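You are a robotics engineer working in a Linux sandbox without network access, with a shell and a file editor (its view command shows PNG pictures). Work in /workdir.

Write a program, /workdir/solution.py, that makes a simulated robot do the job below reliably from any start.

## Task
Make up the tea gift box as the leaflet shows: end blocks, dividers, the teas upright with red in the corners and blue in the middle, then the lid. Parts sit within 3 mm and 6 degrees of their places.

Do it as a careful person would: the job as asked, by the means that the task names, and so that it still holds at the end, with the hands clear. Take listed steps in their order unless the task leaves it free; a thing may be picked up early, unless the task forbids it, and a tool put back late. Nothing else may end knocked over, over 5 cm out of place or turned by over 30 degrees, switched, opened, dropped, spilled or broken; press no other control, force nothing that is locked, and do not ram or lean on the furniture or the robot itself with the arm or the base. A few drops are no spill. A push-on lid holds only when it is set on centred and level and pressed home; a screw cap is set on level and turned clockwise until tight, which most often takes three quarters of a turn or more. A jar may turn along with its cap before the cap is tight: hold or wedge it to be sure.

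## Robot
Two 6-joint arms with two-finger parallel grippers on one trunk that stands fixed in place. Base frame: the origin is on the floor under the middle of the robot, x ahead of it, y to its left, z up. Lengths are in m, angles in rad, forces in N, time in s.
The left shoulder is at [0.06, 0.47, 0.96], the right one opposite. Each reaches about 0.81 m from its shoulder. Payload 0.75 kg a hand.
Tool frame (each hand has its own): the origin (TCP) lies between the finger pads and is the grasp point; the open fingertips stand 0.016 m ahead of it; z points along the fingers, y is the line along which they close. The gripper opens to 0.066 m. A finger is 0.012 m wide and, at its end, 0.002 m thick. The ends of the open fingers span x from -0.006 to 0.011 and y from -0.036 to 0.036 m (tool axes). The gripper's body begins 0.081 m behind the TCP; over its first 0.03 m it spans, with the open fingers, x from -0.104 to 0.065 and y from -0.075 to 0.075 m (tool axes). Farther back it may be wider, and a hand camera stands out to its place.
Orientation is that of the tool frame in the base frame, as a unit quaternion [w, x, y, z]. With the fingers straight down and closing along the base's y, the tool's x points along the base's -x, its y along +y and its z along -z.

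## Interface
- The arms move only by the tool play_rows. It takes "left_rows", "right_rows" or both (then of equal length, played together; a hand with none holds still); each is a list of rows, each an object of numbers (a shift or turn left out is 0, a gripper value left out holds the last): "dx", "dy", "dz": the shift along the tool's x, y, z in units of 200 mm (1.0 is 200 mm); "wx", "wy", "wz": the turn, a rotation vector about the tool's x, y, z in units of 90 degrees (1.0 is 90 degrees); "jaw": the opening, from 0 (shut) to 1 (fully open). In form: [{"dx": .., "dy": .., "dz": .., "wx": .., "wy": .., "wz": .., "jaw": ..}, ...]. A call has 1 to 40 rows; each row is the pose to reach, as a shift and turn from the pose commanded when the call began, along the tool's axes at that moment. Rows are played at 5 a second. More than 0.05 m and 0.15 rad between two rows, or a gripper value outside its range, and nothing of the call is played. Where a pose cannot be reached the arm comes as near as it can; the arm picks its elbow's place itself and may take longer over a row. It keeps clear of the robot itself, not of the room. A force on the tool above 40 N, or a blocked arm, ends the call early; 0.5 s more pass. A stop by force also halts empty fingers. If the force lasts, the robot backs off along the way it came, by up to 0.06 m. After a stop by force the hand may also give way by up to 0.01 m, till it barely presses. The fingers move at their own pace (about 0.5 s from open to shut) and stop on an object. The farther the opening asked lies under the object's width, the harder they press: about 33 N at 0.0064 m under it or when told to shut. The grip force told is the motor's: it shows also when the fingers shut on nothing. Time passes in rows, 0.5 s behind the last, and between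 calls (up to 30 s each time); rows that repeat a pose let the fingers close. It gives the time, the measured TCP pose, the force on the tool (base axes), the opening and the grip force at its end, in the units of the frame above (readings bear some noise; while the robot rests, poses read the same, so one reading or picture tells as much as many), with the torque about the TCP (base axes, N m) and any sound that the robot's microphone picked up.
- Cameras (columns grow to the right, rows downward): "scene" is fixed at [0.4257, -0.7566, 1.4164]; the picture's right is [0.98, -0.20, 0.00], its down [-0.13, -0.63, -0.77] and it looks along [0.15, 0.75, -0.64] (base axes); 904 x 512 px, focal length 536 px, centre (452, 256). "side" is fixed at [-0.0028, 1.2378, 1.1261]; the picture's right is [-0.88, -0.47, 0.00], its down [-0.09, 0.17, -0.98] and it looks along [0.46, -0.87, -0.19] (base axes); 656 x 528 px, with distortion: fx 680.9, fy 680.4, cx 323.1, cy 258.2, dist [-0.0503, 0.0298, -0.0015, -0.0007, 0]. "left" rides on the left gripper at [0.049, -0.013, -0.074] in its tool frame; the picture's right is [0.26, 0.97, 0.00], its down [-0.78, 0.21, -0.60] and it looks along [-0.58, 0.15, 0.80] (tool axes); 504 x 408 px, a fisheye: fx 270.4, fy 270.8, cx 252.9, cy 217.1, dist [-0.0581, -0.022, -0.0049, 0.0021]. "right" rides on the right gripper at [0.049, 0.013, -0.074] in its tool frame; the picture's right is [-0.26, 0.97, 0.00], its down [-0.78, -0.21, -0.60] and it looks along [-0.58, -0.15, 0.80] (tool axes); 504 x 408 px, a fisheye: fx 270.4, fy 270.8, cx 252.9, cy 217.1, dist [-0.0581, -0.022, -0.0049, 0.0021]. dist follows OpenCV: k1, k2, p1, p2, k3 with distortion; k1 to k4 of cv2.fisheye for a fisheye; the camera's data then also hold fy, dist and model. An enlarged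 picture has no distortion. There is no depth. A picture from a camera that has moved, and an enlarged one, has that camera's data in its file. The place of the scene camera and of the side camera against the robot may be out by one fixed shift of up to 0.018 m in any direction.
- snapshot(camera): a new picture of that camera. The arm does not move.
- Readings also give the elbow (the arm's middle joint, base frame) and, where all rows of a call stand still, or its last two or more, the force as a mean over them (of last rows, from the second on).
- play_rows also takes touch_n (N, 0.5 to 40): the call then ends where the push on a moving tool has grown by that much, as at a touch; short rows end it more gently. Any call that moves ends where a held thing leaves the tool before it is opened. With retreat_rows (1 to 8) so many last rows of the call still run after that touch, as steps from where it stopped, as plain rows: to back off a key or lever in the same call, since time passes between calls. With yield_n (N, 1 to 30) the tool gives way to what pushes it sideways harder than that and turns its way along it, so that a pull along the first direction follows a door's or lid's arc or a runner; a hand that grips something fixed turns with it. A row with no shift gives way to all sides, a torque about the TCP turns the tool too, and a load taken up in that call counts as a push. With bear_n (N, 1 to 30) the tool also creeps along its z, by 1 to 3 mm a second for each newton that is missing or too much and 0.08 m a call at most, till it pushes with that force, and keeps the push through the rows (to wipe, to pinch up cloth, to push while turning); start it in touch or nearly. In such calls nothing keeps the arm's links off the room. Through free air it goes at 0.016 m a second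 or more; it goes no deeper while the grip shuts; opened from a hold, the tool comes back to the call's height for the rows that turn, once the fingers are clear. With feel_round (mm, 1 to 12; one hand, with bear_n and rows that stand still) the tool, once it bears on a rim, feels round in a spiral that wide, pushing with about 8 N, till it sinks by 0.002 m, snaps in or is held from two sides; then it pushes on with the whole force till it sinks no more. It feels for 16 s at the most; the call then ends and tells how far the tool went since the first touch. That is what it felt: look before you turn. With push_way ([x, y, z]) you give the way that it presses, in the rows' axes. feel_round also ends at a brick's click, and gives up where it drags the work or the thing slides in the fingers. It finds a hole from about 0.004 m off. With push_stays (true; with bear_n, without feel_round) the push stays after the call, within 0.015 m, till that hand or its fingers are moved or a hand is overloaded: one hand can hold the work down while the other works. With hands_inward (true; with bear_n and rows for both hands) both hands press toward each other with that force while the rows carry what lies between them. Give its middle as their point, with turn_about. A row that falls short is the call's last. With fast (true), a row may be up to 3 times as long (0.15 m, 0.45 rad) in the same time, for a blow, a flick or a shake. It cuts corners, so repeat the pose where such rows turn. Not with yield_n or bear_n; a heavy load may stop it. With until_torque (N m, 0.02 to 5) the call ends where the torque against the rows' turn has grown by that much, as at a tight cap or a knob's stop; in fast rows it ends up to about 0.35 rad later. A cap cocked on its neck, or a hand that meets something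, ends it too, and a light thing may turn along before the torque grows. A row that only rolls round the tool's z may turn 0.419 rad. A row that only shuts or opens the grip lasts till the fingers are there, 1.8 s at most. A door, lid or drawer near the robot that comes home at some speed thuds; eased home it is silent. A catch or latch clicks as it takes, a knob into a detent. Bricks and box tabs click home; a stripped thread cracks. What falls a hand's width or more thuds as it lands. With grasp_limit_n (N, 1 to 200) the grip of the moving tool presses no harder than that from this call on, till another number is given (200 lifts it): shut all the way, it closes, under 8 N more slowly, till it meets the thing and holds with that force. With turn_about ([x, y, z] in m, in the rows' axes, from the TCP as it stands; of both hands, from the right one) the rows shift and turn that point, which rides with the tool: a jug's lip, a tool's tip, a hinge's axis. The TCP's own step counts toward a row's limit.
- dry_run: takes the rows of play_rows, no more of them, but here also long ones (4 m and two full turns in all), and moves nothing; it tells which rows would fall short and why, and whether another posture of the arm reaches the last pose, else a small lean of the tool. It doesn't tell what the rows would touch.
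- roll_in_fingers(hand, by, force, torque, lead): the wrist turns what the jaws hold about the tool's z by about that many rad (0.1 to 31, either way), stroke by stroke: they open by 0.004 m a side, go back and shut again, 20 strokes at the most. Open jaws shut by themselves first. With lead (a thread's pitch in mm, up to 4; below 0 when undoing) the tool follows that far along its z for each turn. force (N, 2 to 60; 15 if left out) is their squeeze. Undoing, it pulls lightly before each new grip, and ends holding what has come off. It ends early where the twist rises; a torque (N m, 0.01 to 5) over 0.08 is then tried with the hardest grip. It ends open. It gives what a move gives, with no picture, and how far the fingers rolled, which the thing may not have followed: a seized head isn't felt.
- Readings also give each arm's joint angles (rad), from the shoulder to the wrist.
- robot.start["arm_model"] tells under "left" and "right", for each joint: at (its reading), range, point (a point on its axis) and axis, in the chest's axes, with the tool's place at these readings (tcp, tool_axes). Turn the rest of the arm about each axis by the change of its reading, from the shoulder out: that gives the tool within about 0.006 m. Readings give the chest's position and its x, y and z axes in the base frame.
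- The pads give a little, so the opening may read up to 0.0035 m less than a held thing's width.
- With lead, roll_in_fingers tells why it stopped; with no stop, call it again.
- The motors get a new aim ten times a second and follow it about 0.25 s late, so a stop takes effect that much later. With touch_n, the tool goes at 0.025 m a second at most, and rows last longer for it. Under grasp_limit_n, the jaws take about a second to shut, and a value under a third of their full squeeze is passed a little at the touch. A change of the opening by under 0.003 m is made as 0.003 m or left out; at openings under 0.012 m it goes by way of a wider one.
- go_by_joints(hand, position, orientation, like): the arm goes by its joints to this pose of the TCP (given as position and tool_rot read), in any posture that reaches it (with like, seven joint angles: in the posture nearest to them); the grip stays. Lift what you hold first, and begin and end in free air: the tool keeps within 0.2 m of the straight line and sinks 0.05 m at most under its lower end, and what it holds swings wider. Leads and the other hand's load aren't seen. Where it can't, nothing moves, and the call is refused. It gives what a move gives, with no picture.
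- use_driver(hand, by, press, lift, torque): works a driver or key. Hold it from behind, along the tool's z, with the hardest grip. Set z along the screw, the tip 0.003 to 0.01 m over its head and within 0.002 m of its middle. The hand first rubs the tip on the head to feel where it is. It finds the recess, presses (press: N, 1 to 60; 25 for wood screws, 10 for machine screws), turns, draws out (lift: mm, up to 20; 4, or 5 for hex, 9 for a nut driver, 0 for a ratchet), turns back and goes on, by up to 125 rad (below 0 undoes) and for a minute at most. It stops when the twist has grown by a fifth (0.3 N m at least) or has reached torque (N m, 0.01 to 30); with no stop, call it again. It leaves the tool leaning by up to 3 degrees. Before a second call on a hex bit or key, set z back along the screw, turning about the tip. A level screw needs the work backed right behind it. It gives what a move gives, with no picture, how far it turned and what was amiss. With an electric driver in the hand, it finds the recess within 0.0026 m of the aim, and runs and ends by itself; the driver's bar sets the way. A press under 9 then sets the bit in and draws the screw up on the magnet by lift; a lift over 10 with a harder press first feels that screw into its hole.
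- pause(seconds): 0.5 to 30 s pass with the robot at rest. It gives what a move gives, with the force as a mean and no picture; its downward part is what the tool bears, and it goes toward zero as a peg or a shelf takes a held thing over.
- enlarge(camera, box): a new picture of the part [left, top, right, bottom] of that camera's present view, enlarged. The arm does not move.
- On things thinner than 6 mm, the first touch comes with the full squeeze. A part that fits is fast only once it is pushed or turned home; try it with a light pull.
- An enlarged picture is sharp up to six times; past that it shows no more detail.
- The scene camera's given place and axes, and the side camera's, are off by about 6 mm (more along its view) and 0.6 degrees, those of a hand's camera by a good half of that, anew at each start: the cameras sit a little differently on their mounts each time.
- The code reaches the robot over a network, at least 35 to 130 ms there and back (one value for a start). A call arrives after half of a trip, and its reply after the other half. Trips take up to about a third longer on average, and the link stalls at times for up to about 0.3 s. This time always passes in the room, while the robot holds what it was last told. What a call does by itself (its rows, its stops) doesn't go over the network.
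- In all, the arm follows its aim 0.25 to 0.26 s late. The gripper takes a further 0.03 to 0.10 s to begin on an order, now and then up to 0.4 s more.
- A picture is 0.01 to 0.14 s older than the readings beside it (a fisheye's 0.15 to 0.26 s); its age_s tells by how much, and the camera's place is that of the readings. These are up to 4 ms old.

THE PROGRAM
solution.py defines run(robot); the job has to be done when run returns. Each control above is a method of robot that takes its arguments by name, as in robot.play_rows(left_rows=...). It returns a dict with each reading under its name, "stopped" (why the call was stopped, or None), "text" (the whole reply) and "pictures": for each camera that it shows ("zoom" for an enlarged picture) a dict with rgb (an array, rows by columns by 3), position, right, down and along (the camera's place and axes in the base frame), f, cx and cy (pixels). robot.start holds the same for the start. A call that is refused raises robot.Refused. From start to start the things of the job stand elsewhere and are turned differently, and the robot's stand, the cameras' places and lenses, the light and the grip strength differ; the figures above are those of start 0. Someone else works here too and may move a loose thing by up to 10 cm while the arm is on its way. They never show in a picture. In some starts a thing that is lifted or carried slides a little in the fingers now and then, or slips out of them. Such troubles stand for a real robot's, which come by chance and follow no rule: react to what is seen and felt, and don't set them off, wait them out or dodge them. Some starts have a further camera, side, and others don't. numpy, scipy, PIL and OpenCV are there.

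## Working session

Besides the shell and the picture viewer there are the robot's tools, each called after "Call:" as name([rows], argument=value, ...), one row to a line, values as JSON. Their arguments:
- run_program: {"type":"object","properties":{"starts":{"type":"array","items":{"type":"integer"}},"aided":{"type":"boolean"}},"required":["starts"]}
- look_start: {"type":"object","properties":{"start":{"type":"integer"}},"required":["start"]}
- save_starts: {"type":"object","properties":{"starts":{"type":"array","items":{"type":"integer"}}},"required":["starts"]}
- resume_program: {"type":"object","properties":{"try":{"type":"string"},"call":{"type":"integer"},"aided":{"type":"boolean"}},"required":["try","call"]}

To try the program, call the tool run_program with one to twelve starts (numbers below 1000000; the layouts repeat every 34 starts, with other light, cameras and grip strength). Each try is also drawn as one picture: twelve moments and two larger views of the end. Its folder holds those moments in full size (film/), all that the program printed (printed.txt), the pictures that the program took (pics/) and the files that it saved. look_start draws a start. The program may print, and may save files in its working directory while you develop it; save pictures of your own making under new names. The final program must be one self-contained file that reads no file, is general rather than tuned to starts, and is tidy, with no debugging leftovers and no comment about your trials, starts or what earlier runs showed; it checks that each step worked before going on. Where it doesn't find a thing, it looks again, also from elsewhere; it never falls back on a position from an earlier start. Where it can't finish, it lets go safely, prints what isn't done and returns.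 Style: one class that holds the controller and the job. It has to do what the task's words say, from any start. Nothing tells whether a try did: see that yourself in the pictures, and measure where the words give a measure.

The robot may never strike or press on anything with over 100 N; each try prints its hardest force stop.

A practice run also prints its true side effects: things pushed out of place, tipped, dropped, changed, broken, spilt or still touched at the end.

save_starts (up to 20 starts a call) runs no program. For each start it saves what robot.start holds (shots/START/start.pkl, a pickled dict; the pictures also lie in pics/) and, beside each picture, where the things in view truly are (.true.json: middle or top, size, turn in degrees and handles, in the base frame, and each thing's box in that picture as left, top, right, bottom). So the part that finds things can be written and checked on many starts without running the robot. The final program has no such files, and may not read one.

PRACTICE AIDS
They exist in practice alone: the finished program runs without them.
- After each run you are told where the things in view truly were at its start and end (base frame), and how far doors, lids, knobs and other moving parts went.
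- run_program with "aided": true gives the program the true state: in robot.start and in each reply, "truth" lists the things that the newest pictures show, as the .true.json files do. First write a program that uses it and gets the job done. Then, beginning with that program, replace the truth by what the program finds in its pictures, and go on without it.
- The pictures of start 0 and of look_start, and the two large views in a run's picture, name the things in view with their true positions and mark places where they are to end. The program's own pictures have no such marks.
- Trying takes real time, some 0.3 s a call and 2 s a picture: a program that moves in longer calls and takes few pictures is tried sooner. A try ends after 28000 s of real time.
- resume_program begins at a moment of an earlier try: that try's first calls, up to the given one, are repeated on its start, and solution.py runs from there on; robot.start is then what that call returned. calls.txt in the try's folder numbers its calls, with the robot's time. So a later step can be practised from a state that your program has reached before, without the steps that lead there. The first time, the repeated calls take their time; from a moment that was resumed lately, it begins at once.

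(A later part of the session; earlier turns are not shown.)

View /workdir/v/m0.png

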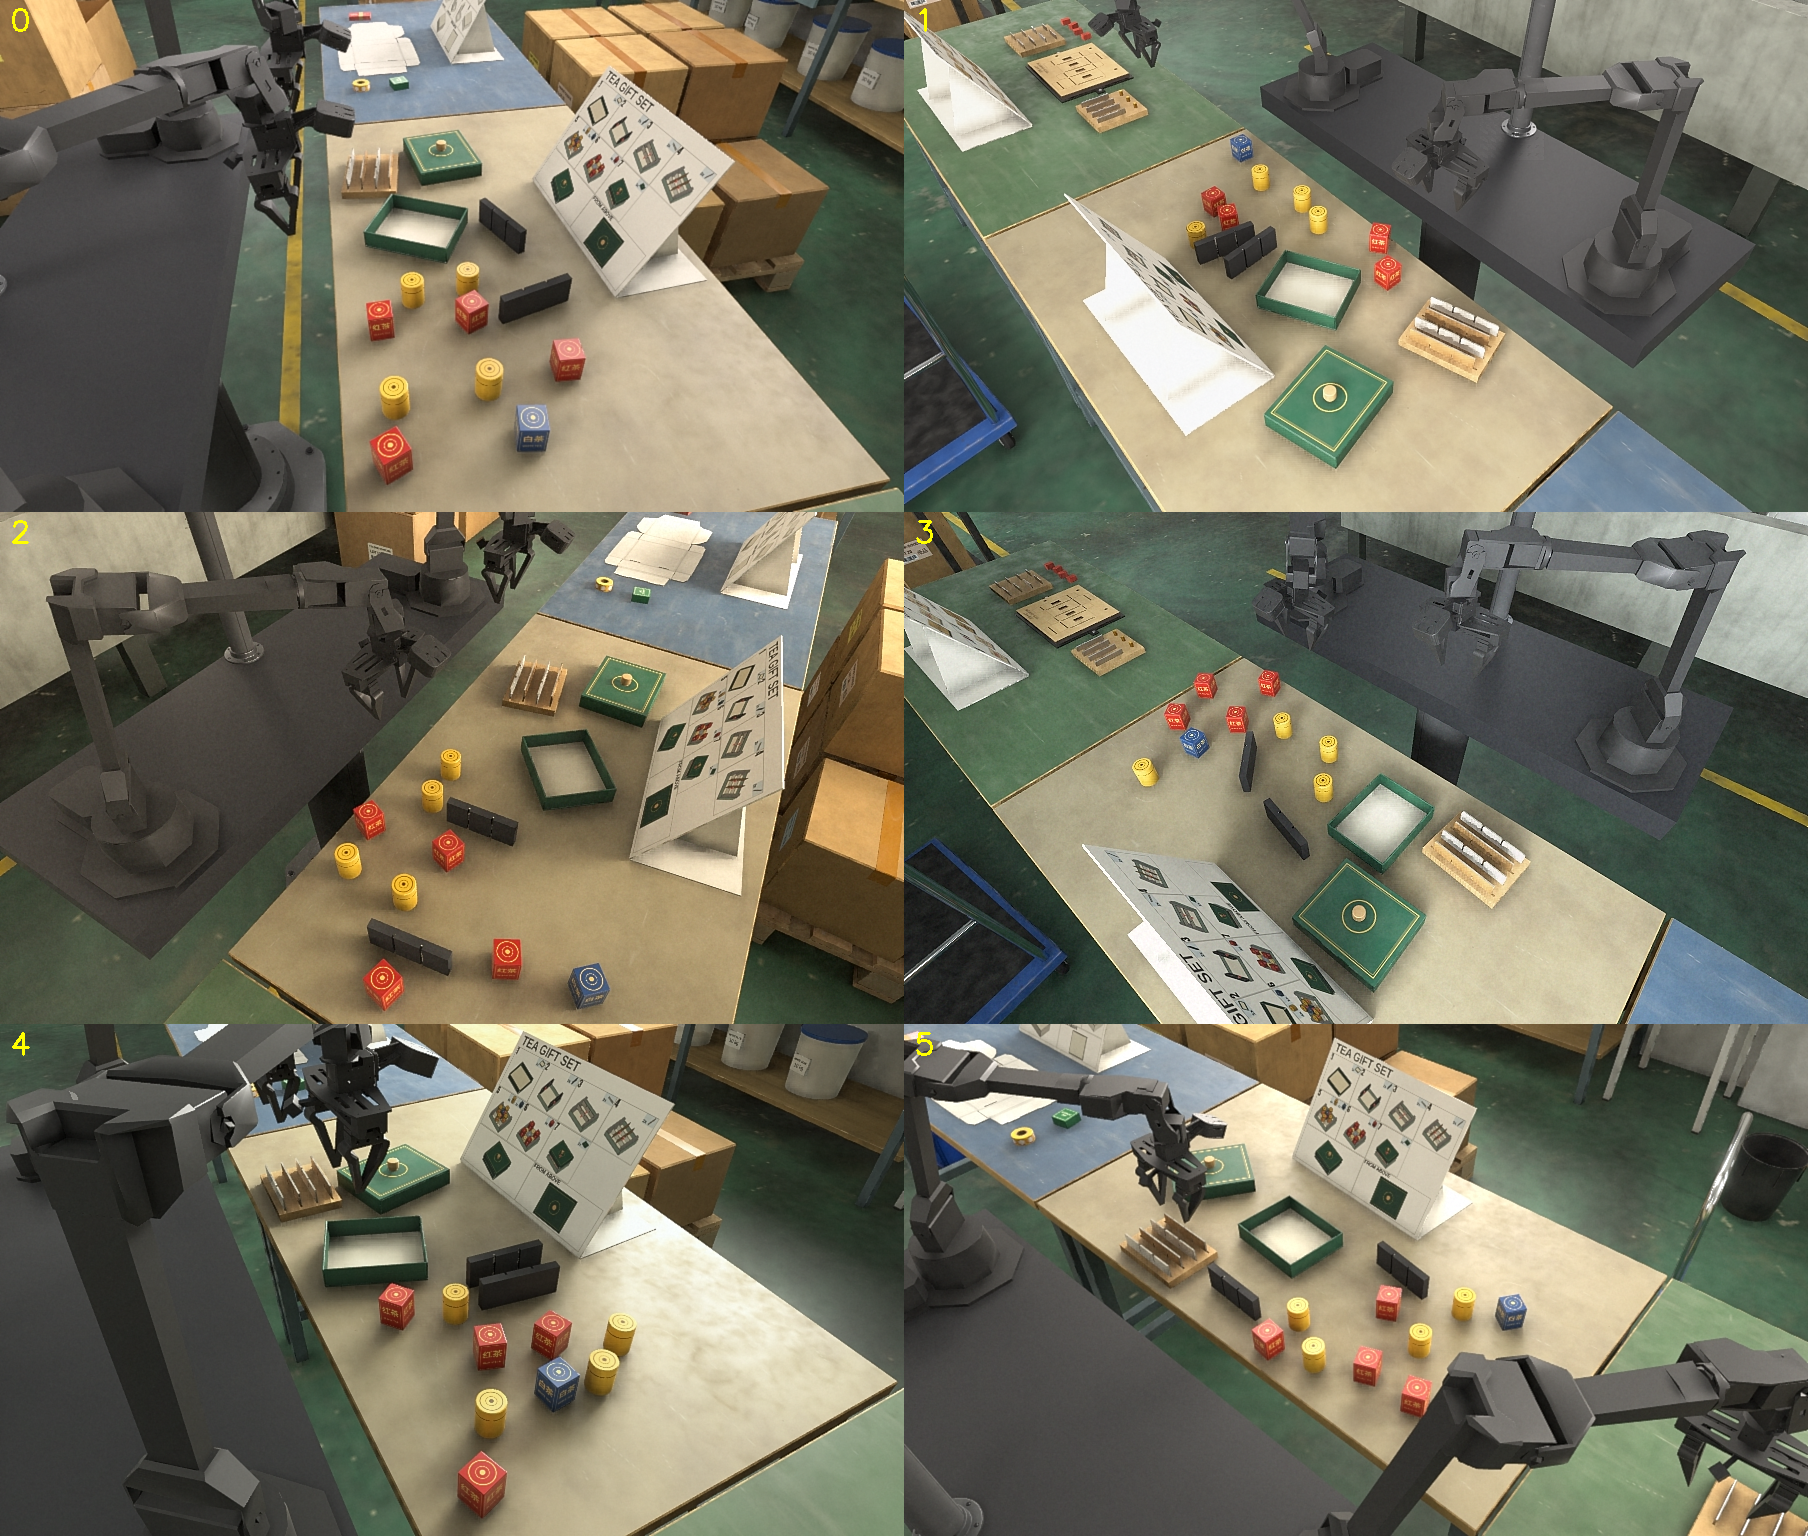

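```bash
cd /workdir; cat > t_lay.py <<'E'
import json,glob
for i in range(40):
    th={}
    for c in ('scene','side','left','right'):
        for t in json.load(open(f'shots/{i}/pics/000_{c}.true.json'))['things']:
            th[(t['name'],tuple(t['centre']))]=t
    s=''
    for (n,c),t in th.items():
        if n in('tea gift box','grooved end block','long divider') or not n in ('cross divider','tea tube','little tea carton'):
            s+=f" | {n[:9]} {c[0]:.3f},{c[1]:.3f},{c[2]:.3f} y{t['yaw']:.0f}"
    print(i,len(th),s, set((n,tuple(t['size'])) for (n,c),t in th.items()) if i<2 else '')
E
python3 t_lay.py
cat > solution.py <<'E'
import numpy as np
def run(robot):
    r=robot.enlarge(camera='scene',box=[500,30,760,300]); print(r['text'])
    r=robot.enlarge(camera='scene',box=[580,60,680,160])
    r=robot.enlarge(camera='scene',box=[630,110,730,210])
    r=robot.enlarge(camera='scene',box=[540,110,640,210])
    r=robot.enlarge(camera='scene',box=[330,130,490,270])
    r=robot.enlarge(camera='scene',box=[470,190,590,330])
    r=robot.enlarge(camera='side',box=[90,160,300,340])
    r=robot.enlarge(camera='side',box=[240,320,400,410])
    print({k:(v if k!='rgb' else v.shape) for k,v in r['pictures']['zoom'].items()})
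E
```

```text
0 16  | tea gift  0.530,0.131,0.760 y-30 | grooved e 0.699,0.091,0.768 y22 | grooved e 0.699,-0.129,0.768 y-76 | long divi 0.407,0.381,0.768 y-99 | long divi 0.470,0.371,0.768 y-99 {('cross divider', (0.137, 0.003, 0.036)), ('long divider', (0.148, 0.003, 0.036)), ('tea tube', (0.041, 0.041, 0.053)), ('little tea carton', (0.041, 0.041, 0.053)), ('grooved end block', (0.016, 0.137, 0.056)), ('tea gift box', (0.177, 0.145, 0.04))}
1 16  | tea gift  0.503,0.043,0.760 y119 | grooved e 0.538,-0.121,0.768 y-81 | grooved e 0.564,-0.184,0.768 y-98 | long divi 0.321,0.311,0.768 y-73 | long divi 0.382,0.330,0.768 y-73 {('cross divider', (0.137, 0.003, 0.036)), ('long divider', (0.148, 0.003, 0.036)), ('tea tube', (0.041, 0.041, 0.053)), ('little tea carton', (0.041, 0.041, 0.053)), ('grooved end block', (0.016, 0.137, 0.056)), ('tea gift box', (0.177, 0.145, 0.04))}
2 16  | tea gift  0.568,0.108,0.760 y-50 | grooved e 0.485,-0.111,0.768 y94 | grooved e 0.504,-0.386,0.768 y97 | long divi 0.351,0.328,0.768 y-78 | long divi 0.413,0.341,0.768 y-78 
3 16  | tea gift  0.496,0.148,0.760 y1 | grooved e 0.642,0.015,0.768 y-10 | grooved e 0.572,-0.185,0.768 y133 | long divi 0.387,0.344,0.768 y-94 | long divi 0.451,0.339,0.768 y-94 
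4 16  | tea gift  0.401,0.038,0.760 y159 | grooved e 0.581,-0.110,0.768 y85 | grooved e 0.572,-0.171,0.768 y-97 | long divi 0.295,0.313,0.768 y-91 | long divi 0.359,0.311,0.768 y-91 
5 16  | tea gift  0.585,0.132,0.760 y84 | grooved e 0.388,0.093,0.768 y-3 | grooved e 0.650,-0.119,0.768 y-10 | long divi 0.341,0.303,0.768 y-92 | long divi 0.405,0.301,0.768 y-92 
6 16  | tea gift  0.498,-0.017,0.760 y87 | grooved e 0.577,-0.227,0.768 y107 | grooved e 0.646,-0.420,0.768 y-111 | long divi 0.310,0.214,0.768 y-81 | long divi 0.374,0.225,0.768 y-81 
7 16  | tea gift  0.429,-0.055,0.760 y-98 | grooved e 0.574,-0.189,0.768 y-83 | grooved e 0.463,-0.274,0.768 y-103 | long divi 0.306,0.206,0.768 y-98 | long divi 0.369,0.197,0.768 y-98 
8 16  | tea gift  0.583,0.002,0.760 y105 | grooved e 0.407,-0.023,0.768 y-160 | grooved e 0.609,-0.168,0.768 y94 | long divi 0.325,0.177,0.768 y-70 | long divi 0.385,0.199,0.768 y-70 
9 16  | tea gift  0.501,0.015,0.760 y-167 | grooved e 0.411,0.147,0.768 y-83 | grooved e 0.392,-0.201,0.768 y104 | long divi 0.333,0.303,0.768 y-78 | long divi 0.396,0.317,0.768 y-78 
10 16  | tea gift  0.587,0.028,0.760 y83 | grooved e 0.459,0.008,0.768 y179 | grooved e 0.548,-0.254,0.768 y25 | long divi 0.383,0.307,0.768 y-65 | long divi 0.441,0.334,0.768 y-65 
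11 16  | tea gift  0.436,0.106,0.760 y-178 | grooved e 0.533,-0.207,0.768 y142 | grooved e 0.616,-0.156,0.768 y-5 | long divi 0.311,0.320,0.768 y-76 | long divi 0.373,0.336,0.768 y-76 
12 16  | tea gift  0.597,-0.019,0.760 y18 | grooved e 0.434,0.036,0.768 y-160 | grooved e 0.645,-0.183,0.768 y-55 | long divi 0.348,0.306,0.768 y-91 | long divi 0.412,0.306,0.768 y-91 
13 16  | tea gift  0.450,0.135,0.760 y166 | grooved e 0.521,-0.015,0.768 y-117 | grooved e 0.518,-0.326,0.768 y25 | long divi 0.326,0.430,0.768 y-82 | long divi 0.389,0.439,0.768 y-82 
14 16  | tea gift  0.555,0.089,0.760 y-180 | grooved e 0.609,-0.116,0.768 y-68 | grooved e 0.487,-0.344,0.768 y112 | long divi 0.294,0.330,0.768 y-83 | long divi 0.358,0.337,0.768 y-83 
15 16  | tea gift  0.552,-0.014,0.760 y-169 | grooved e 0.571,-0.160,0.768 y-93 | grooved e 0.559,-0.231,0.768 y-77 | long divi 0.362,0.284,0.768 y-86 | long divi 0.425,0.288,0.768 y-86 
16 16  | tea gift  0.414,0.074,0.760 y170 | grooved e 0.675,0.074,0.768 y21 | grooved e 0.532,-0.173,0.768 y-76 | long divi 0.291,0.289,0.768 y-93 | long divi 0.355,0.285,0.768 y-93 
17 16  | tea gift  0.412,-0.006,0.760 y61 | grooved e 0.587,-0.170,0.768 y77 | grooved e 0.590,-0.259,0.768 y115 | long divi 0.298,0.221,0.768 y-85 | long divi 0.362,0.226,0.768 y-85 
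18 16  | tea gift  0.577,0.152,0.760 y-147 | grooved e 0.400,0.154,0.768 y-173 | grooved e 0.353,-0.187,0.768 y141 | long divi 0.311,0.380,0.768 y-80 | long divi 0.374,0.391,0.768 y-80 
19 16  | tea gift  0.591,0.019,0.760 y69 | grooved e 0.382,0.103,0.768 y75 | grooved e 0.533,-0.170,0.768 y-60 | long divi 0.288,0.253,0.768 y-92 | long divi 0.352,0.250,0.768 y-92 
20 16  | tea gift  0.378,-0.144,0.760 y-87 | grooved e 0.515,-0.288,0.768 y78 | grooved e 0.556,-0.667,0.768 y-44 | long divi 0.301,0.058,0.768 y-83 | long divi 0.364,0.066,0.768 y-83 
21 16  | tea gift  0.490,0.122,0.760 y-103 | grooved e 0.515,-0.031,0.768 y-94 | grooved e 0.634,-0.103,0.768 y-87 | long divi 0.285,0.411,0.768 y-91 | long divi 0.349,0.411,0.768 y-91 
22 16  | tea gift  0.414,0.158,0.760 y-84 | grooved e 0.559,-0.026,0.768 y-105 | grooved e 0.518,-0.083,0.768 y-85 | long divi 0.345,0.401,0.768 y-90 | long divi 0.409,0.401,0.768 y-90 
23 16  | tea gift  0.448,0.064,0.760 y-71 | grooved e 0.649,0.008,0.768 y-7 | grooved e 0.603,-0.105,0.768 y-89 | long divi 0.353,0.377,0.768 y-100 | long divi 0.416,0.366,0.768 y-100 
24 16  | tea gift  0.490,0.120,0.760 y-90 | grooved e 0.329,0.047,0.768 y128 | grooved e 0.527,-0.032,0.768 y69 | long divi 0.304,0.374,0.768 y-96 | long divi 0.367,0.368,0.768 y-96 
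25 16  | tea gift  0.489,0.178,0.760 y-3 | grooved e 0.519,-0.011,0.768 y-95 | grooved e 0.510,-0.083,0.768 y106 | long divi 0.314,0.408,0.768 y-93 | long divi 0.378,0.405,0.768 y-93 
26 16  | tea gift  0.386,0.159,0.760 y63 | grooved e 0.534,-0.049,0.768 y-103 | grooved e 0.531,-0.279,0.768 y117 | long divi 0.321,0.424,0.768 y-93 | long divi 0.384,0.420,0.768 y-93 
27 16  | tea gift  0.613,0.191,0.760 y97 | grooved e 0.575,0.037,0.768 y-116 | grooved e 0.600,-0.068,0.768 y82 | long divi 0.320,0.298,0.768 y-97 | long divi 0.383,0.290,0.768 y-97 
28 16  | tea gift  0.490,0.120,0.760 y-90 | grooved e 0.635,0.039,0.768 y177 | grooved e 0.493,-0.110,0.768 y26 | long divi 0.309,0.386,0.768 y-88 | long divi 0.373,0.388,0.768 y-88 
29 16  | tea gift  0.390,0.046,0.760 y-40 | grooved e 0.621,0.049,0.768 y-180 | grooved e 0.638,-0.421,0.768 y-115 | long divi 0.306,0.265,0.768 y-76 | long divi 0.368,0.280,0.768 y-76 
30 16  | tea gift  0.407,0.007,0.760 y78 | grooved e 0.586,0.059,0.768 y89 | grooved e 0.413,-0.159,0.768 y101 | long divi 0.310,0.288,0.768 y-95 | long divi 0.373,0.282,0.768 y-95 
31 16  | tea gift  0.561,0.018,0.760 y-89 | grooved e 0.700,0.144,0.768 y-175 | grooved e 0.569,-0.224,0.768 y-96 | long divi 0.348,0.291,0.768 y-79 | long divi 0.411,0.303,0.768 y-79 
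32 16  | tea gift  0.561,-0.027,0.760 y151 | grooved e 0.647,-0.163,0.768 y-89 | grooved e 0.706,-0.295,0.768 y45 | long divi 0.403,0.250,0.768 y-85 | long divi 0.467,0.256,0.768 y-85 
33 16  | tea gift  0.549,0.052,0.760 y97 | grooved e 0.639,-0.080,0.768 y88 | grooved e 0.603,-0.160,0.768 y72 | long divi 0.303,0.332,0.768 y-93 | long divi 0.367,0.328,0.768 y-93 
34 16  | tea gift  0.530,0.131,0.760 y-30 | grooved e 0.699,0.091,0.768 y22 | grooved e 0.699,-0.129,0.768 y-76 | long divi 0.407,0.381,0.768 y-99 | long divi 0.470,0.371,0.768 y-99 
35 16  | tea gift  0.503,0.043,0.760 y119 | grooved e 0.538,-0.121,0.768 y-81 | grooved e 0.564,-0.184,0.768 y-98 | long divi 0.321,0.311,0.768 y-73 | long divi 0.382,0.330,0.768 y-73 
36 16  | tea gift  0.568,0.108,0.760 y-50 | grooved e 0.485,-0.111,0.768 y94 | grooved e 0.504,-0.386,0.768 y97 | long divi 0.351,0.328,0.768 y-78 | long divi 0.413,0.341,0.768 y-78 
37 16  | tea gift  0.496,0.148,0.760 y1 | grooved e 0.642,0.015,0.768 y-10 | grooved e 0.572,-0.185,0.768 y133 | long divi 0.387,0.344,0.768 y-94 | long divi 0.451,0.339,0.768 y-94 
38 16  | tea gift  0.401,0.038,0.760 y159 | grooved e 0.581,-0.110,0.768 y85 | grooved e 0.572,-0.171,0.768 y-97 | long divi 0.296,0.312,0.768 y-91 | long divi 0.360,0.311,0.768 y-91 
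39 16  | tea gift  0.585,0.132,0.760 y84 | grooved e 0.388,0.093,0.768 y-3 | grooved e 0.650,-0.119,0.768 y-10 | long divi 0.341,0.303,0.768 y-92 | long divi 0.405,0.301,0.768 y-92 
```

Call:
run_program(starts=[0])

```text
start 0: the program ran to its end; ended at 0 s after 8 calls; force stops 0; side effects: none; picture: runs/003_start0/film.png
truly, at the start (base frame, m): tea gift box middle [0.53, 0.131, 0.76], turned -30.0 degrees; grooved end block middle [0.699, 0.091, 0.768], turned 22.0 degrees; grooved end block middle [0.699, -0.129, 0.768], turned -76.0 degrees; long divider middle [0.407, 0.381, 0.768], turned -99.0 degrees; cross divider middle [0.438, 0.376, 0.768], turned -99.0 degrees; long divider middle [0.47, 0.371, 0.768], turned -99.0 degrees; cross divider middle [0.502, 0.366, 0.768], turned -99.0 degrees; little tea carton middle [0.416, -0.375, 0.766], turned -68.0 degrees; tea tube middle [0.593, -0.057, 0.766], turned 158.0 degrees; little tea carton middle [0.705, -0.269, 0.766], turned 84.0 degrees; tea tube middle [0.491, -0.064, 0.766], turned -93.0 degrees; little tea carton middle [0.612, -0.373, 0.766], turned -101.0 degrees; tea tube middle [0.575, -0.281, 0.766], turned 64.0 degrees; little tea carton middle [0.426, -0.125, 0.766], turned 89.0 degrees; tea tube middle [0.431, -0.284, 0.766], turned 129.0 degrees; little tea carton middle [0.582, -0.138, 0.766], turned -157.0 degrees
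truly, at the end (base frame, m): tea gift box middle [0.53, 0.131, 0.76], turned -30.0 degrees; grooved end block middle [0.699, 0.091, 0.768], turned 22.0 degrees; grooved end block middle [0.699, -0.129, 0.768], turned -76.0 degrees; long divider middle [0.407, 0.381, 0.768], turned -99.0 degrees; cross divider middle [0.438, 0.376, 0.768], turned -99.0 degrees; long divider middle [0.47, 0.371, 0.768], turned -99.0 degrees; cross divider middle [0.502, 0.366, 0.768], turned -99.0 degrees; little tea carton middle [0.416, -0.375, 0.766], turned -68.0 degrees; tea tube middle [0.593, -0.057, 0.766], turned 158.0 degrees; little tea carton middle [0.705, -0.269, 0.766], turned 84.0 degrees; tea tube middle [0.491, -0.064, 0.766], turned -93.0 degrees; little tea carton middle [0.612, -0.373, 0.766], turned -101.0 degrees; tea tube middle [0.575, -0.281, 0.766], turned 64.0 degrees; little tea carton middle [0.426, -0.125, 0.766], turned 89.0 degrees; tea tube middle [0.431, -0.284, 0.766], turned 129.0 degrees; little tea carton middle [0.582, -0.138, 0.766], turned -157.0 degrees
1.90 times; it has an f, cx and cy of its own
{'position': array([-0.0028,  1.2378,  1.1261]), 'right': array([-0.8823, -0.4707,  0.    ]), 'down': array([-0.0899,  0.1686, -0.9816]), 'along': array([ 0.4621, -0.866 , -0.1911]), 'f': 2781.0, 'cx': 340.4, 'cy': -174.3, 'age_s': 0.105, 'rgb': (527, 656, 3)}
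```

```bash
cd /workdir; ls -R runs | head -60; cat runs/003_start0/calls.txt; python3 -c "
import cv2,glob,numpy as np
fs=sorted(glob.glob('runs/003_start0/pics/*zoom.png'))
print(fs)
ims=[cv2.imread(f) for f in fs]
print([i.shape for i in ims])
def pad(i):
    o=np.zeros((530,660,3),np.uint8); o[:min(530,i.shape[0]),:min(660,i.shape[1])]=i[:530,:660]; return o
ims=[pad(i) for i in ims]
cv2.imwrite('v/a.png',np.vstack([np.hstack(ims[:2]),np.hstack(ims[2:4])]))
cv2.imwrite('v/b.png',np.vstack([np.hstack(ims[4:6]),np.hstack(ims[6:8])]))
"
```

```text
runs:
003_start0

runs/003_start0:
calls.txt
film
film.png
pics
printed.txt
solution.py

runs/003_start0/film:
00_0s.png
01_0s.png
02_0s.png
03_0s.png
04_0s.png
05_0s.png
06_0s.png
07_0s.png
08_0s.png
09_0s.png
10_0s.png
11_0s.png

runs/003_start0/pics:
000_left.json
000_left.png
000_right.json
000_right.png
000_scene.json
000_scene.png
000_side.json
000_side.png
001_zoom.json
001_zoom.png
002_zoom.json
002_zoom.png
003_zoom.json
003_zoom.png
004_zoom.json
004_zoom.png
005_zoom.json
005_zoom.png
006_zoom.json
006_zoom.png
007_zoom.json
007_zoom.png
008_zoom.json
008_zoom.png
1 0.1 s enlarge
2 0.1 s enlarge
3 0.2 s enlarge
4 0.2 s enlarge
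5 0.2 s enlarge
6 0.3 s enlarge
7 0.3 s enlarge
8 0.4 s enlarge
['runs/003_start0/pics/001_zoom.png', 'runs/003_start0/pics/002_zoom.png', 'runs/003_start0/pics/003_zoom.png', 'runs/003_start0/pics/004_zoom.png', 'runs/003_start0/pics/005_zoom.png', 'runs/003_start0/pics/006_zoom.png', 'runs/003_start0/pics/007_zoom.png', 'runs/003_start0/pics/008_zoom.png']
[(512, 904, 3), (512, 904, 3), (512, 904, 3), (512, 904, 3), (512, 904, 3), (512, 904, 3), (527, 656, 3), (527, 656, 3)]
```

View /workdir/v/a.png

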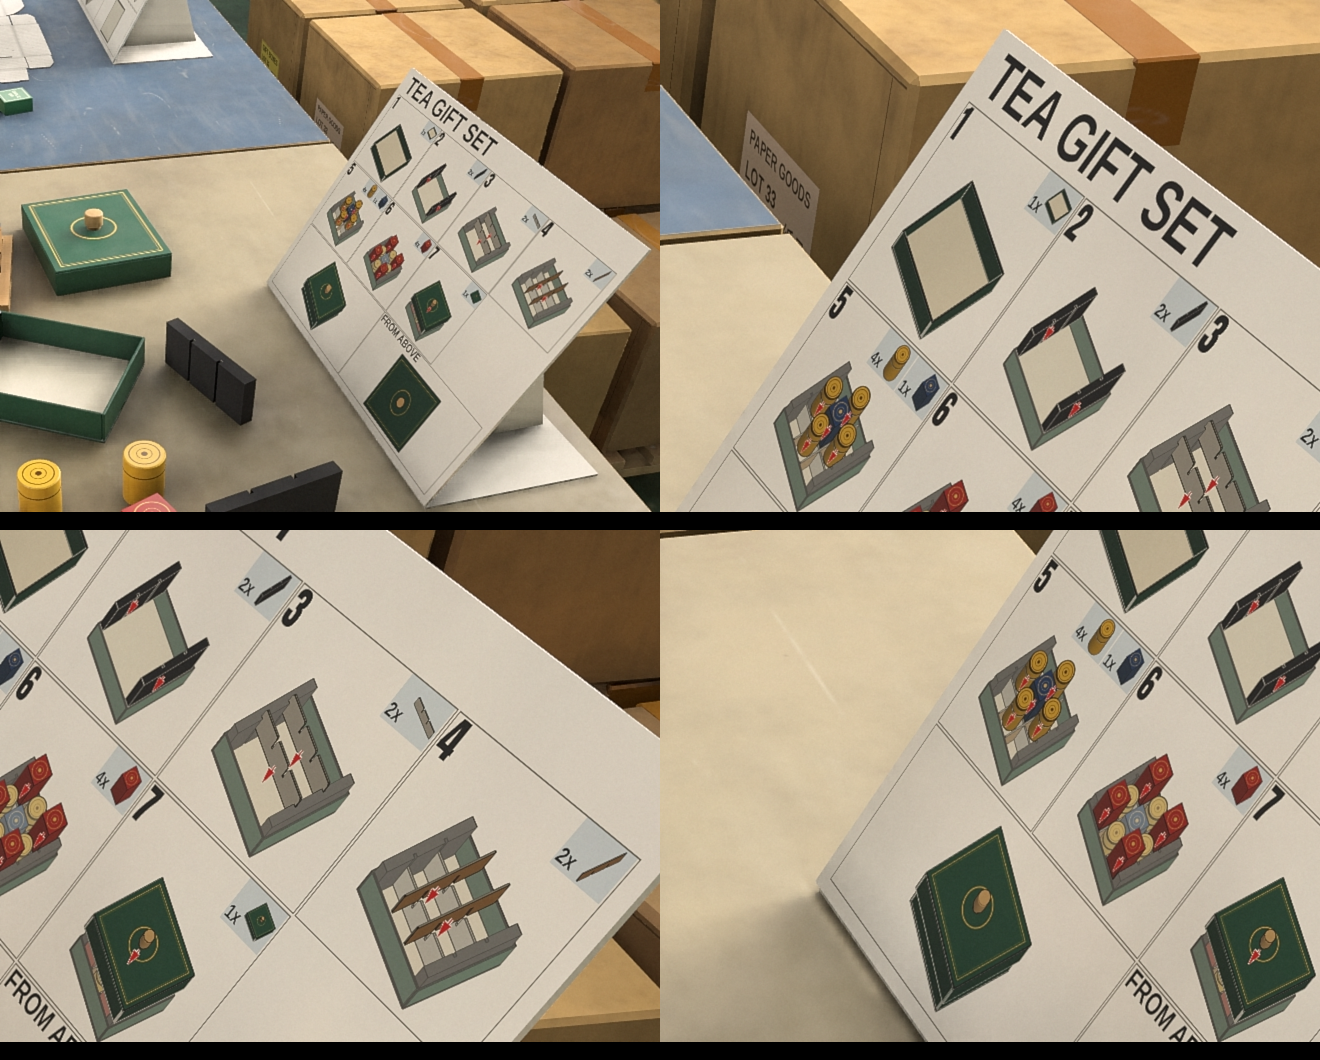

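View /workdir/v/b.png

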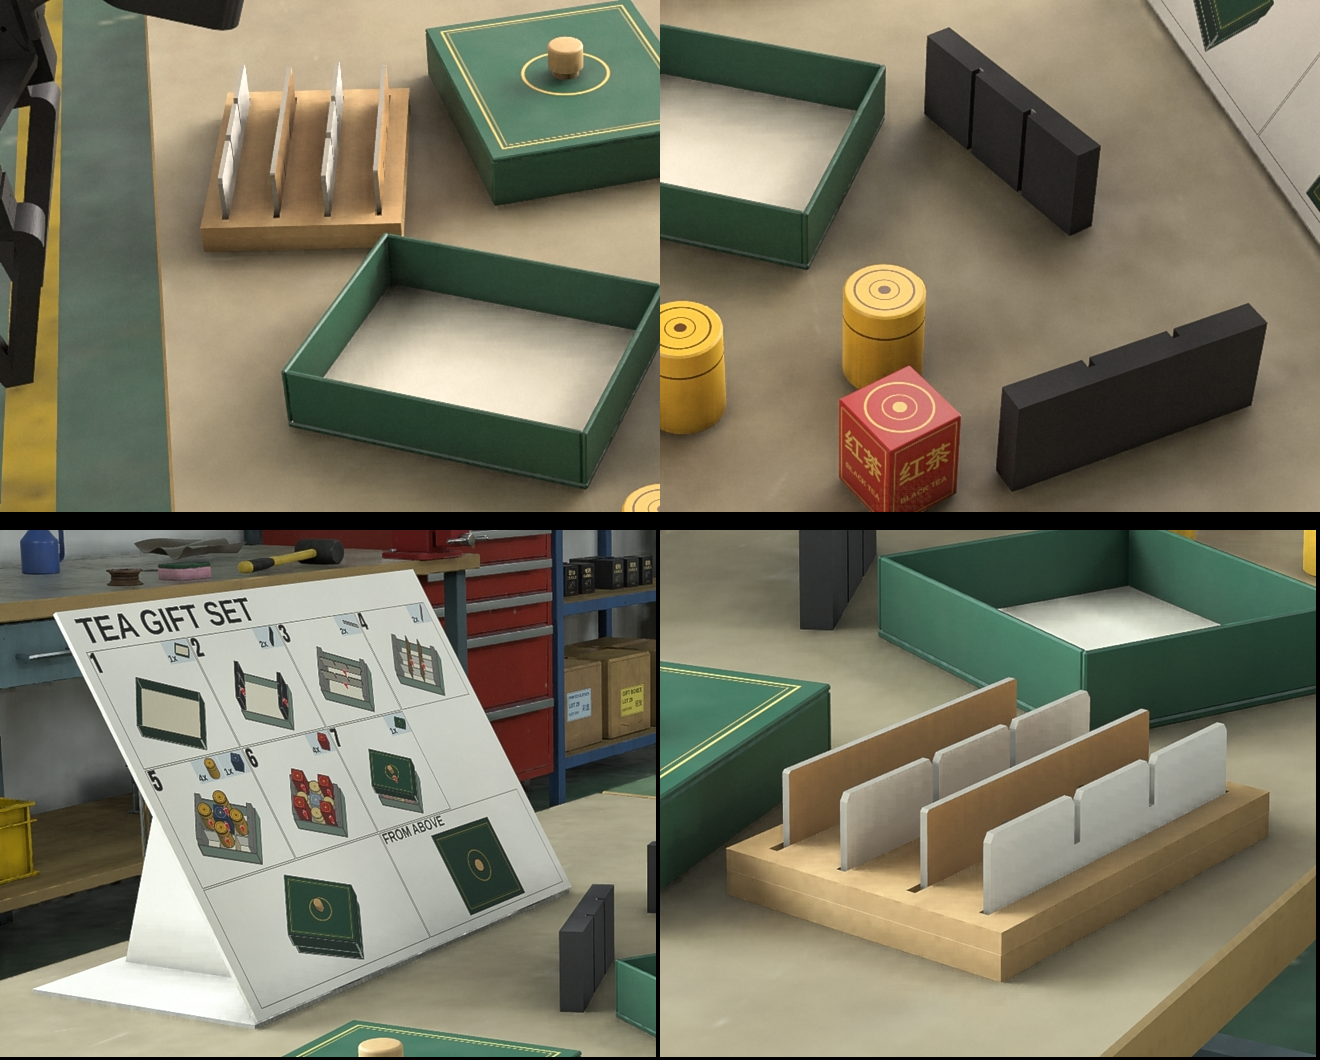

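```bash
cd /workdir; python3 -c "
import cv2,numpy as np,pickle
ims=[]
for i in (0,4):
    s=pickle.load(open(f'shots/{i}/start.pkl','rb'))
    ims.append(np.hstack([cv2.resize(s['pictures'][c]['rgb'][:,:,::-1],None,fx=1.6,fy=1.6,interpolation=cv2.INTER_CUBIC) for c in ('left','right')]))
cv2.imwrite('v/a.png',np.vstack(ims))
"
cat > t_lay2.py <<'E'
import json,numpy as np, cv2
tiles=[]
for i in range(34):
    th={}
    for c in ('scene','side','left','right'):
        for t in json.load(open(f'shots/{i}/pics/000_{c}.true.json'))['things']:
            th[(t['name'],tuple(t['centre']))]=t
    im=np.full((210,360,3),255,np.uint8)
    P=lambda x,y:(int((0.55-y)*260+0),int((0.9-x)*260))
    for s in (1,-1):
        cv2.circle(im,P(0.06,0.47*s),int(0.6*260),(200,200,200),1)
    mr=0
    for t in th.values():
        a=np.radians(t['yaw']);R=np.array([[np.cos(a),-np.sin(a)],[np.sin(a),np.cos(a)]])
        c=np.array(t['centre'][:2]);h=np.array(t['size'][:2])/2
        pts=[P(*(c+R@(h*np.array(k)))) for k in ((1,1),(1,-1),(-1,-1),(-1,1))]
        cv2.polylines(im,[np.array(pts)],True,(0,0,255) if 'carton' in t['name'] else (0,180,200) if 'tube' in t['name'] else (0,0,0),1)
    cv2.putText(im,str(i),(5,20),0,0.6,(255,0,0),1)
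    cv2.rectangle(im,(0,0),(359,209),(128,128,128))
    tiles.append(im)
tiles+= [np.zeros_like(im)]*1
cv2.imwrite('v/b.png',np.vstack([np.hstack(tiles[k:k+5]) for k in range(0,35,5)]))
E
python3 t_lay2.py
```

```text
(no output)
```

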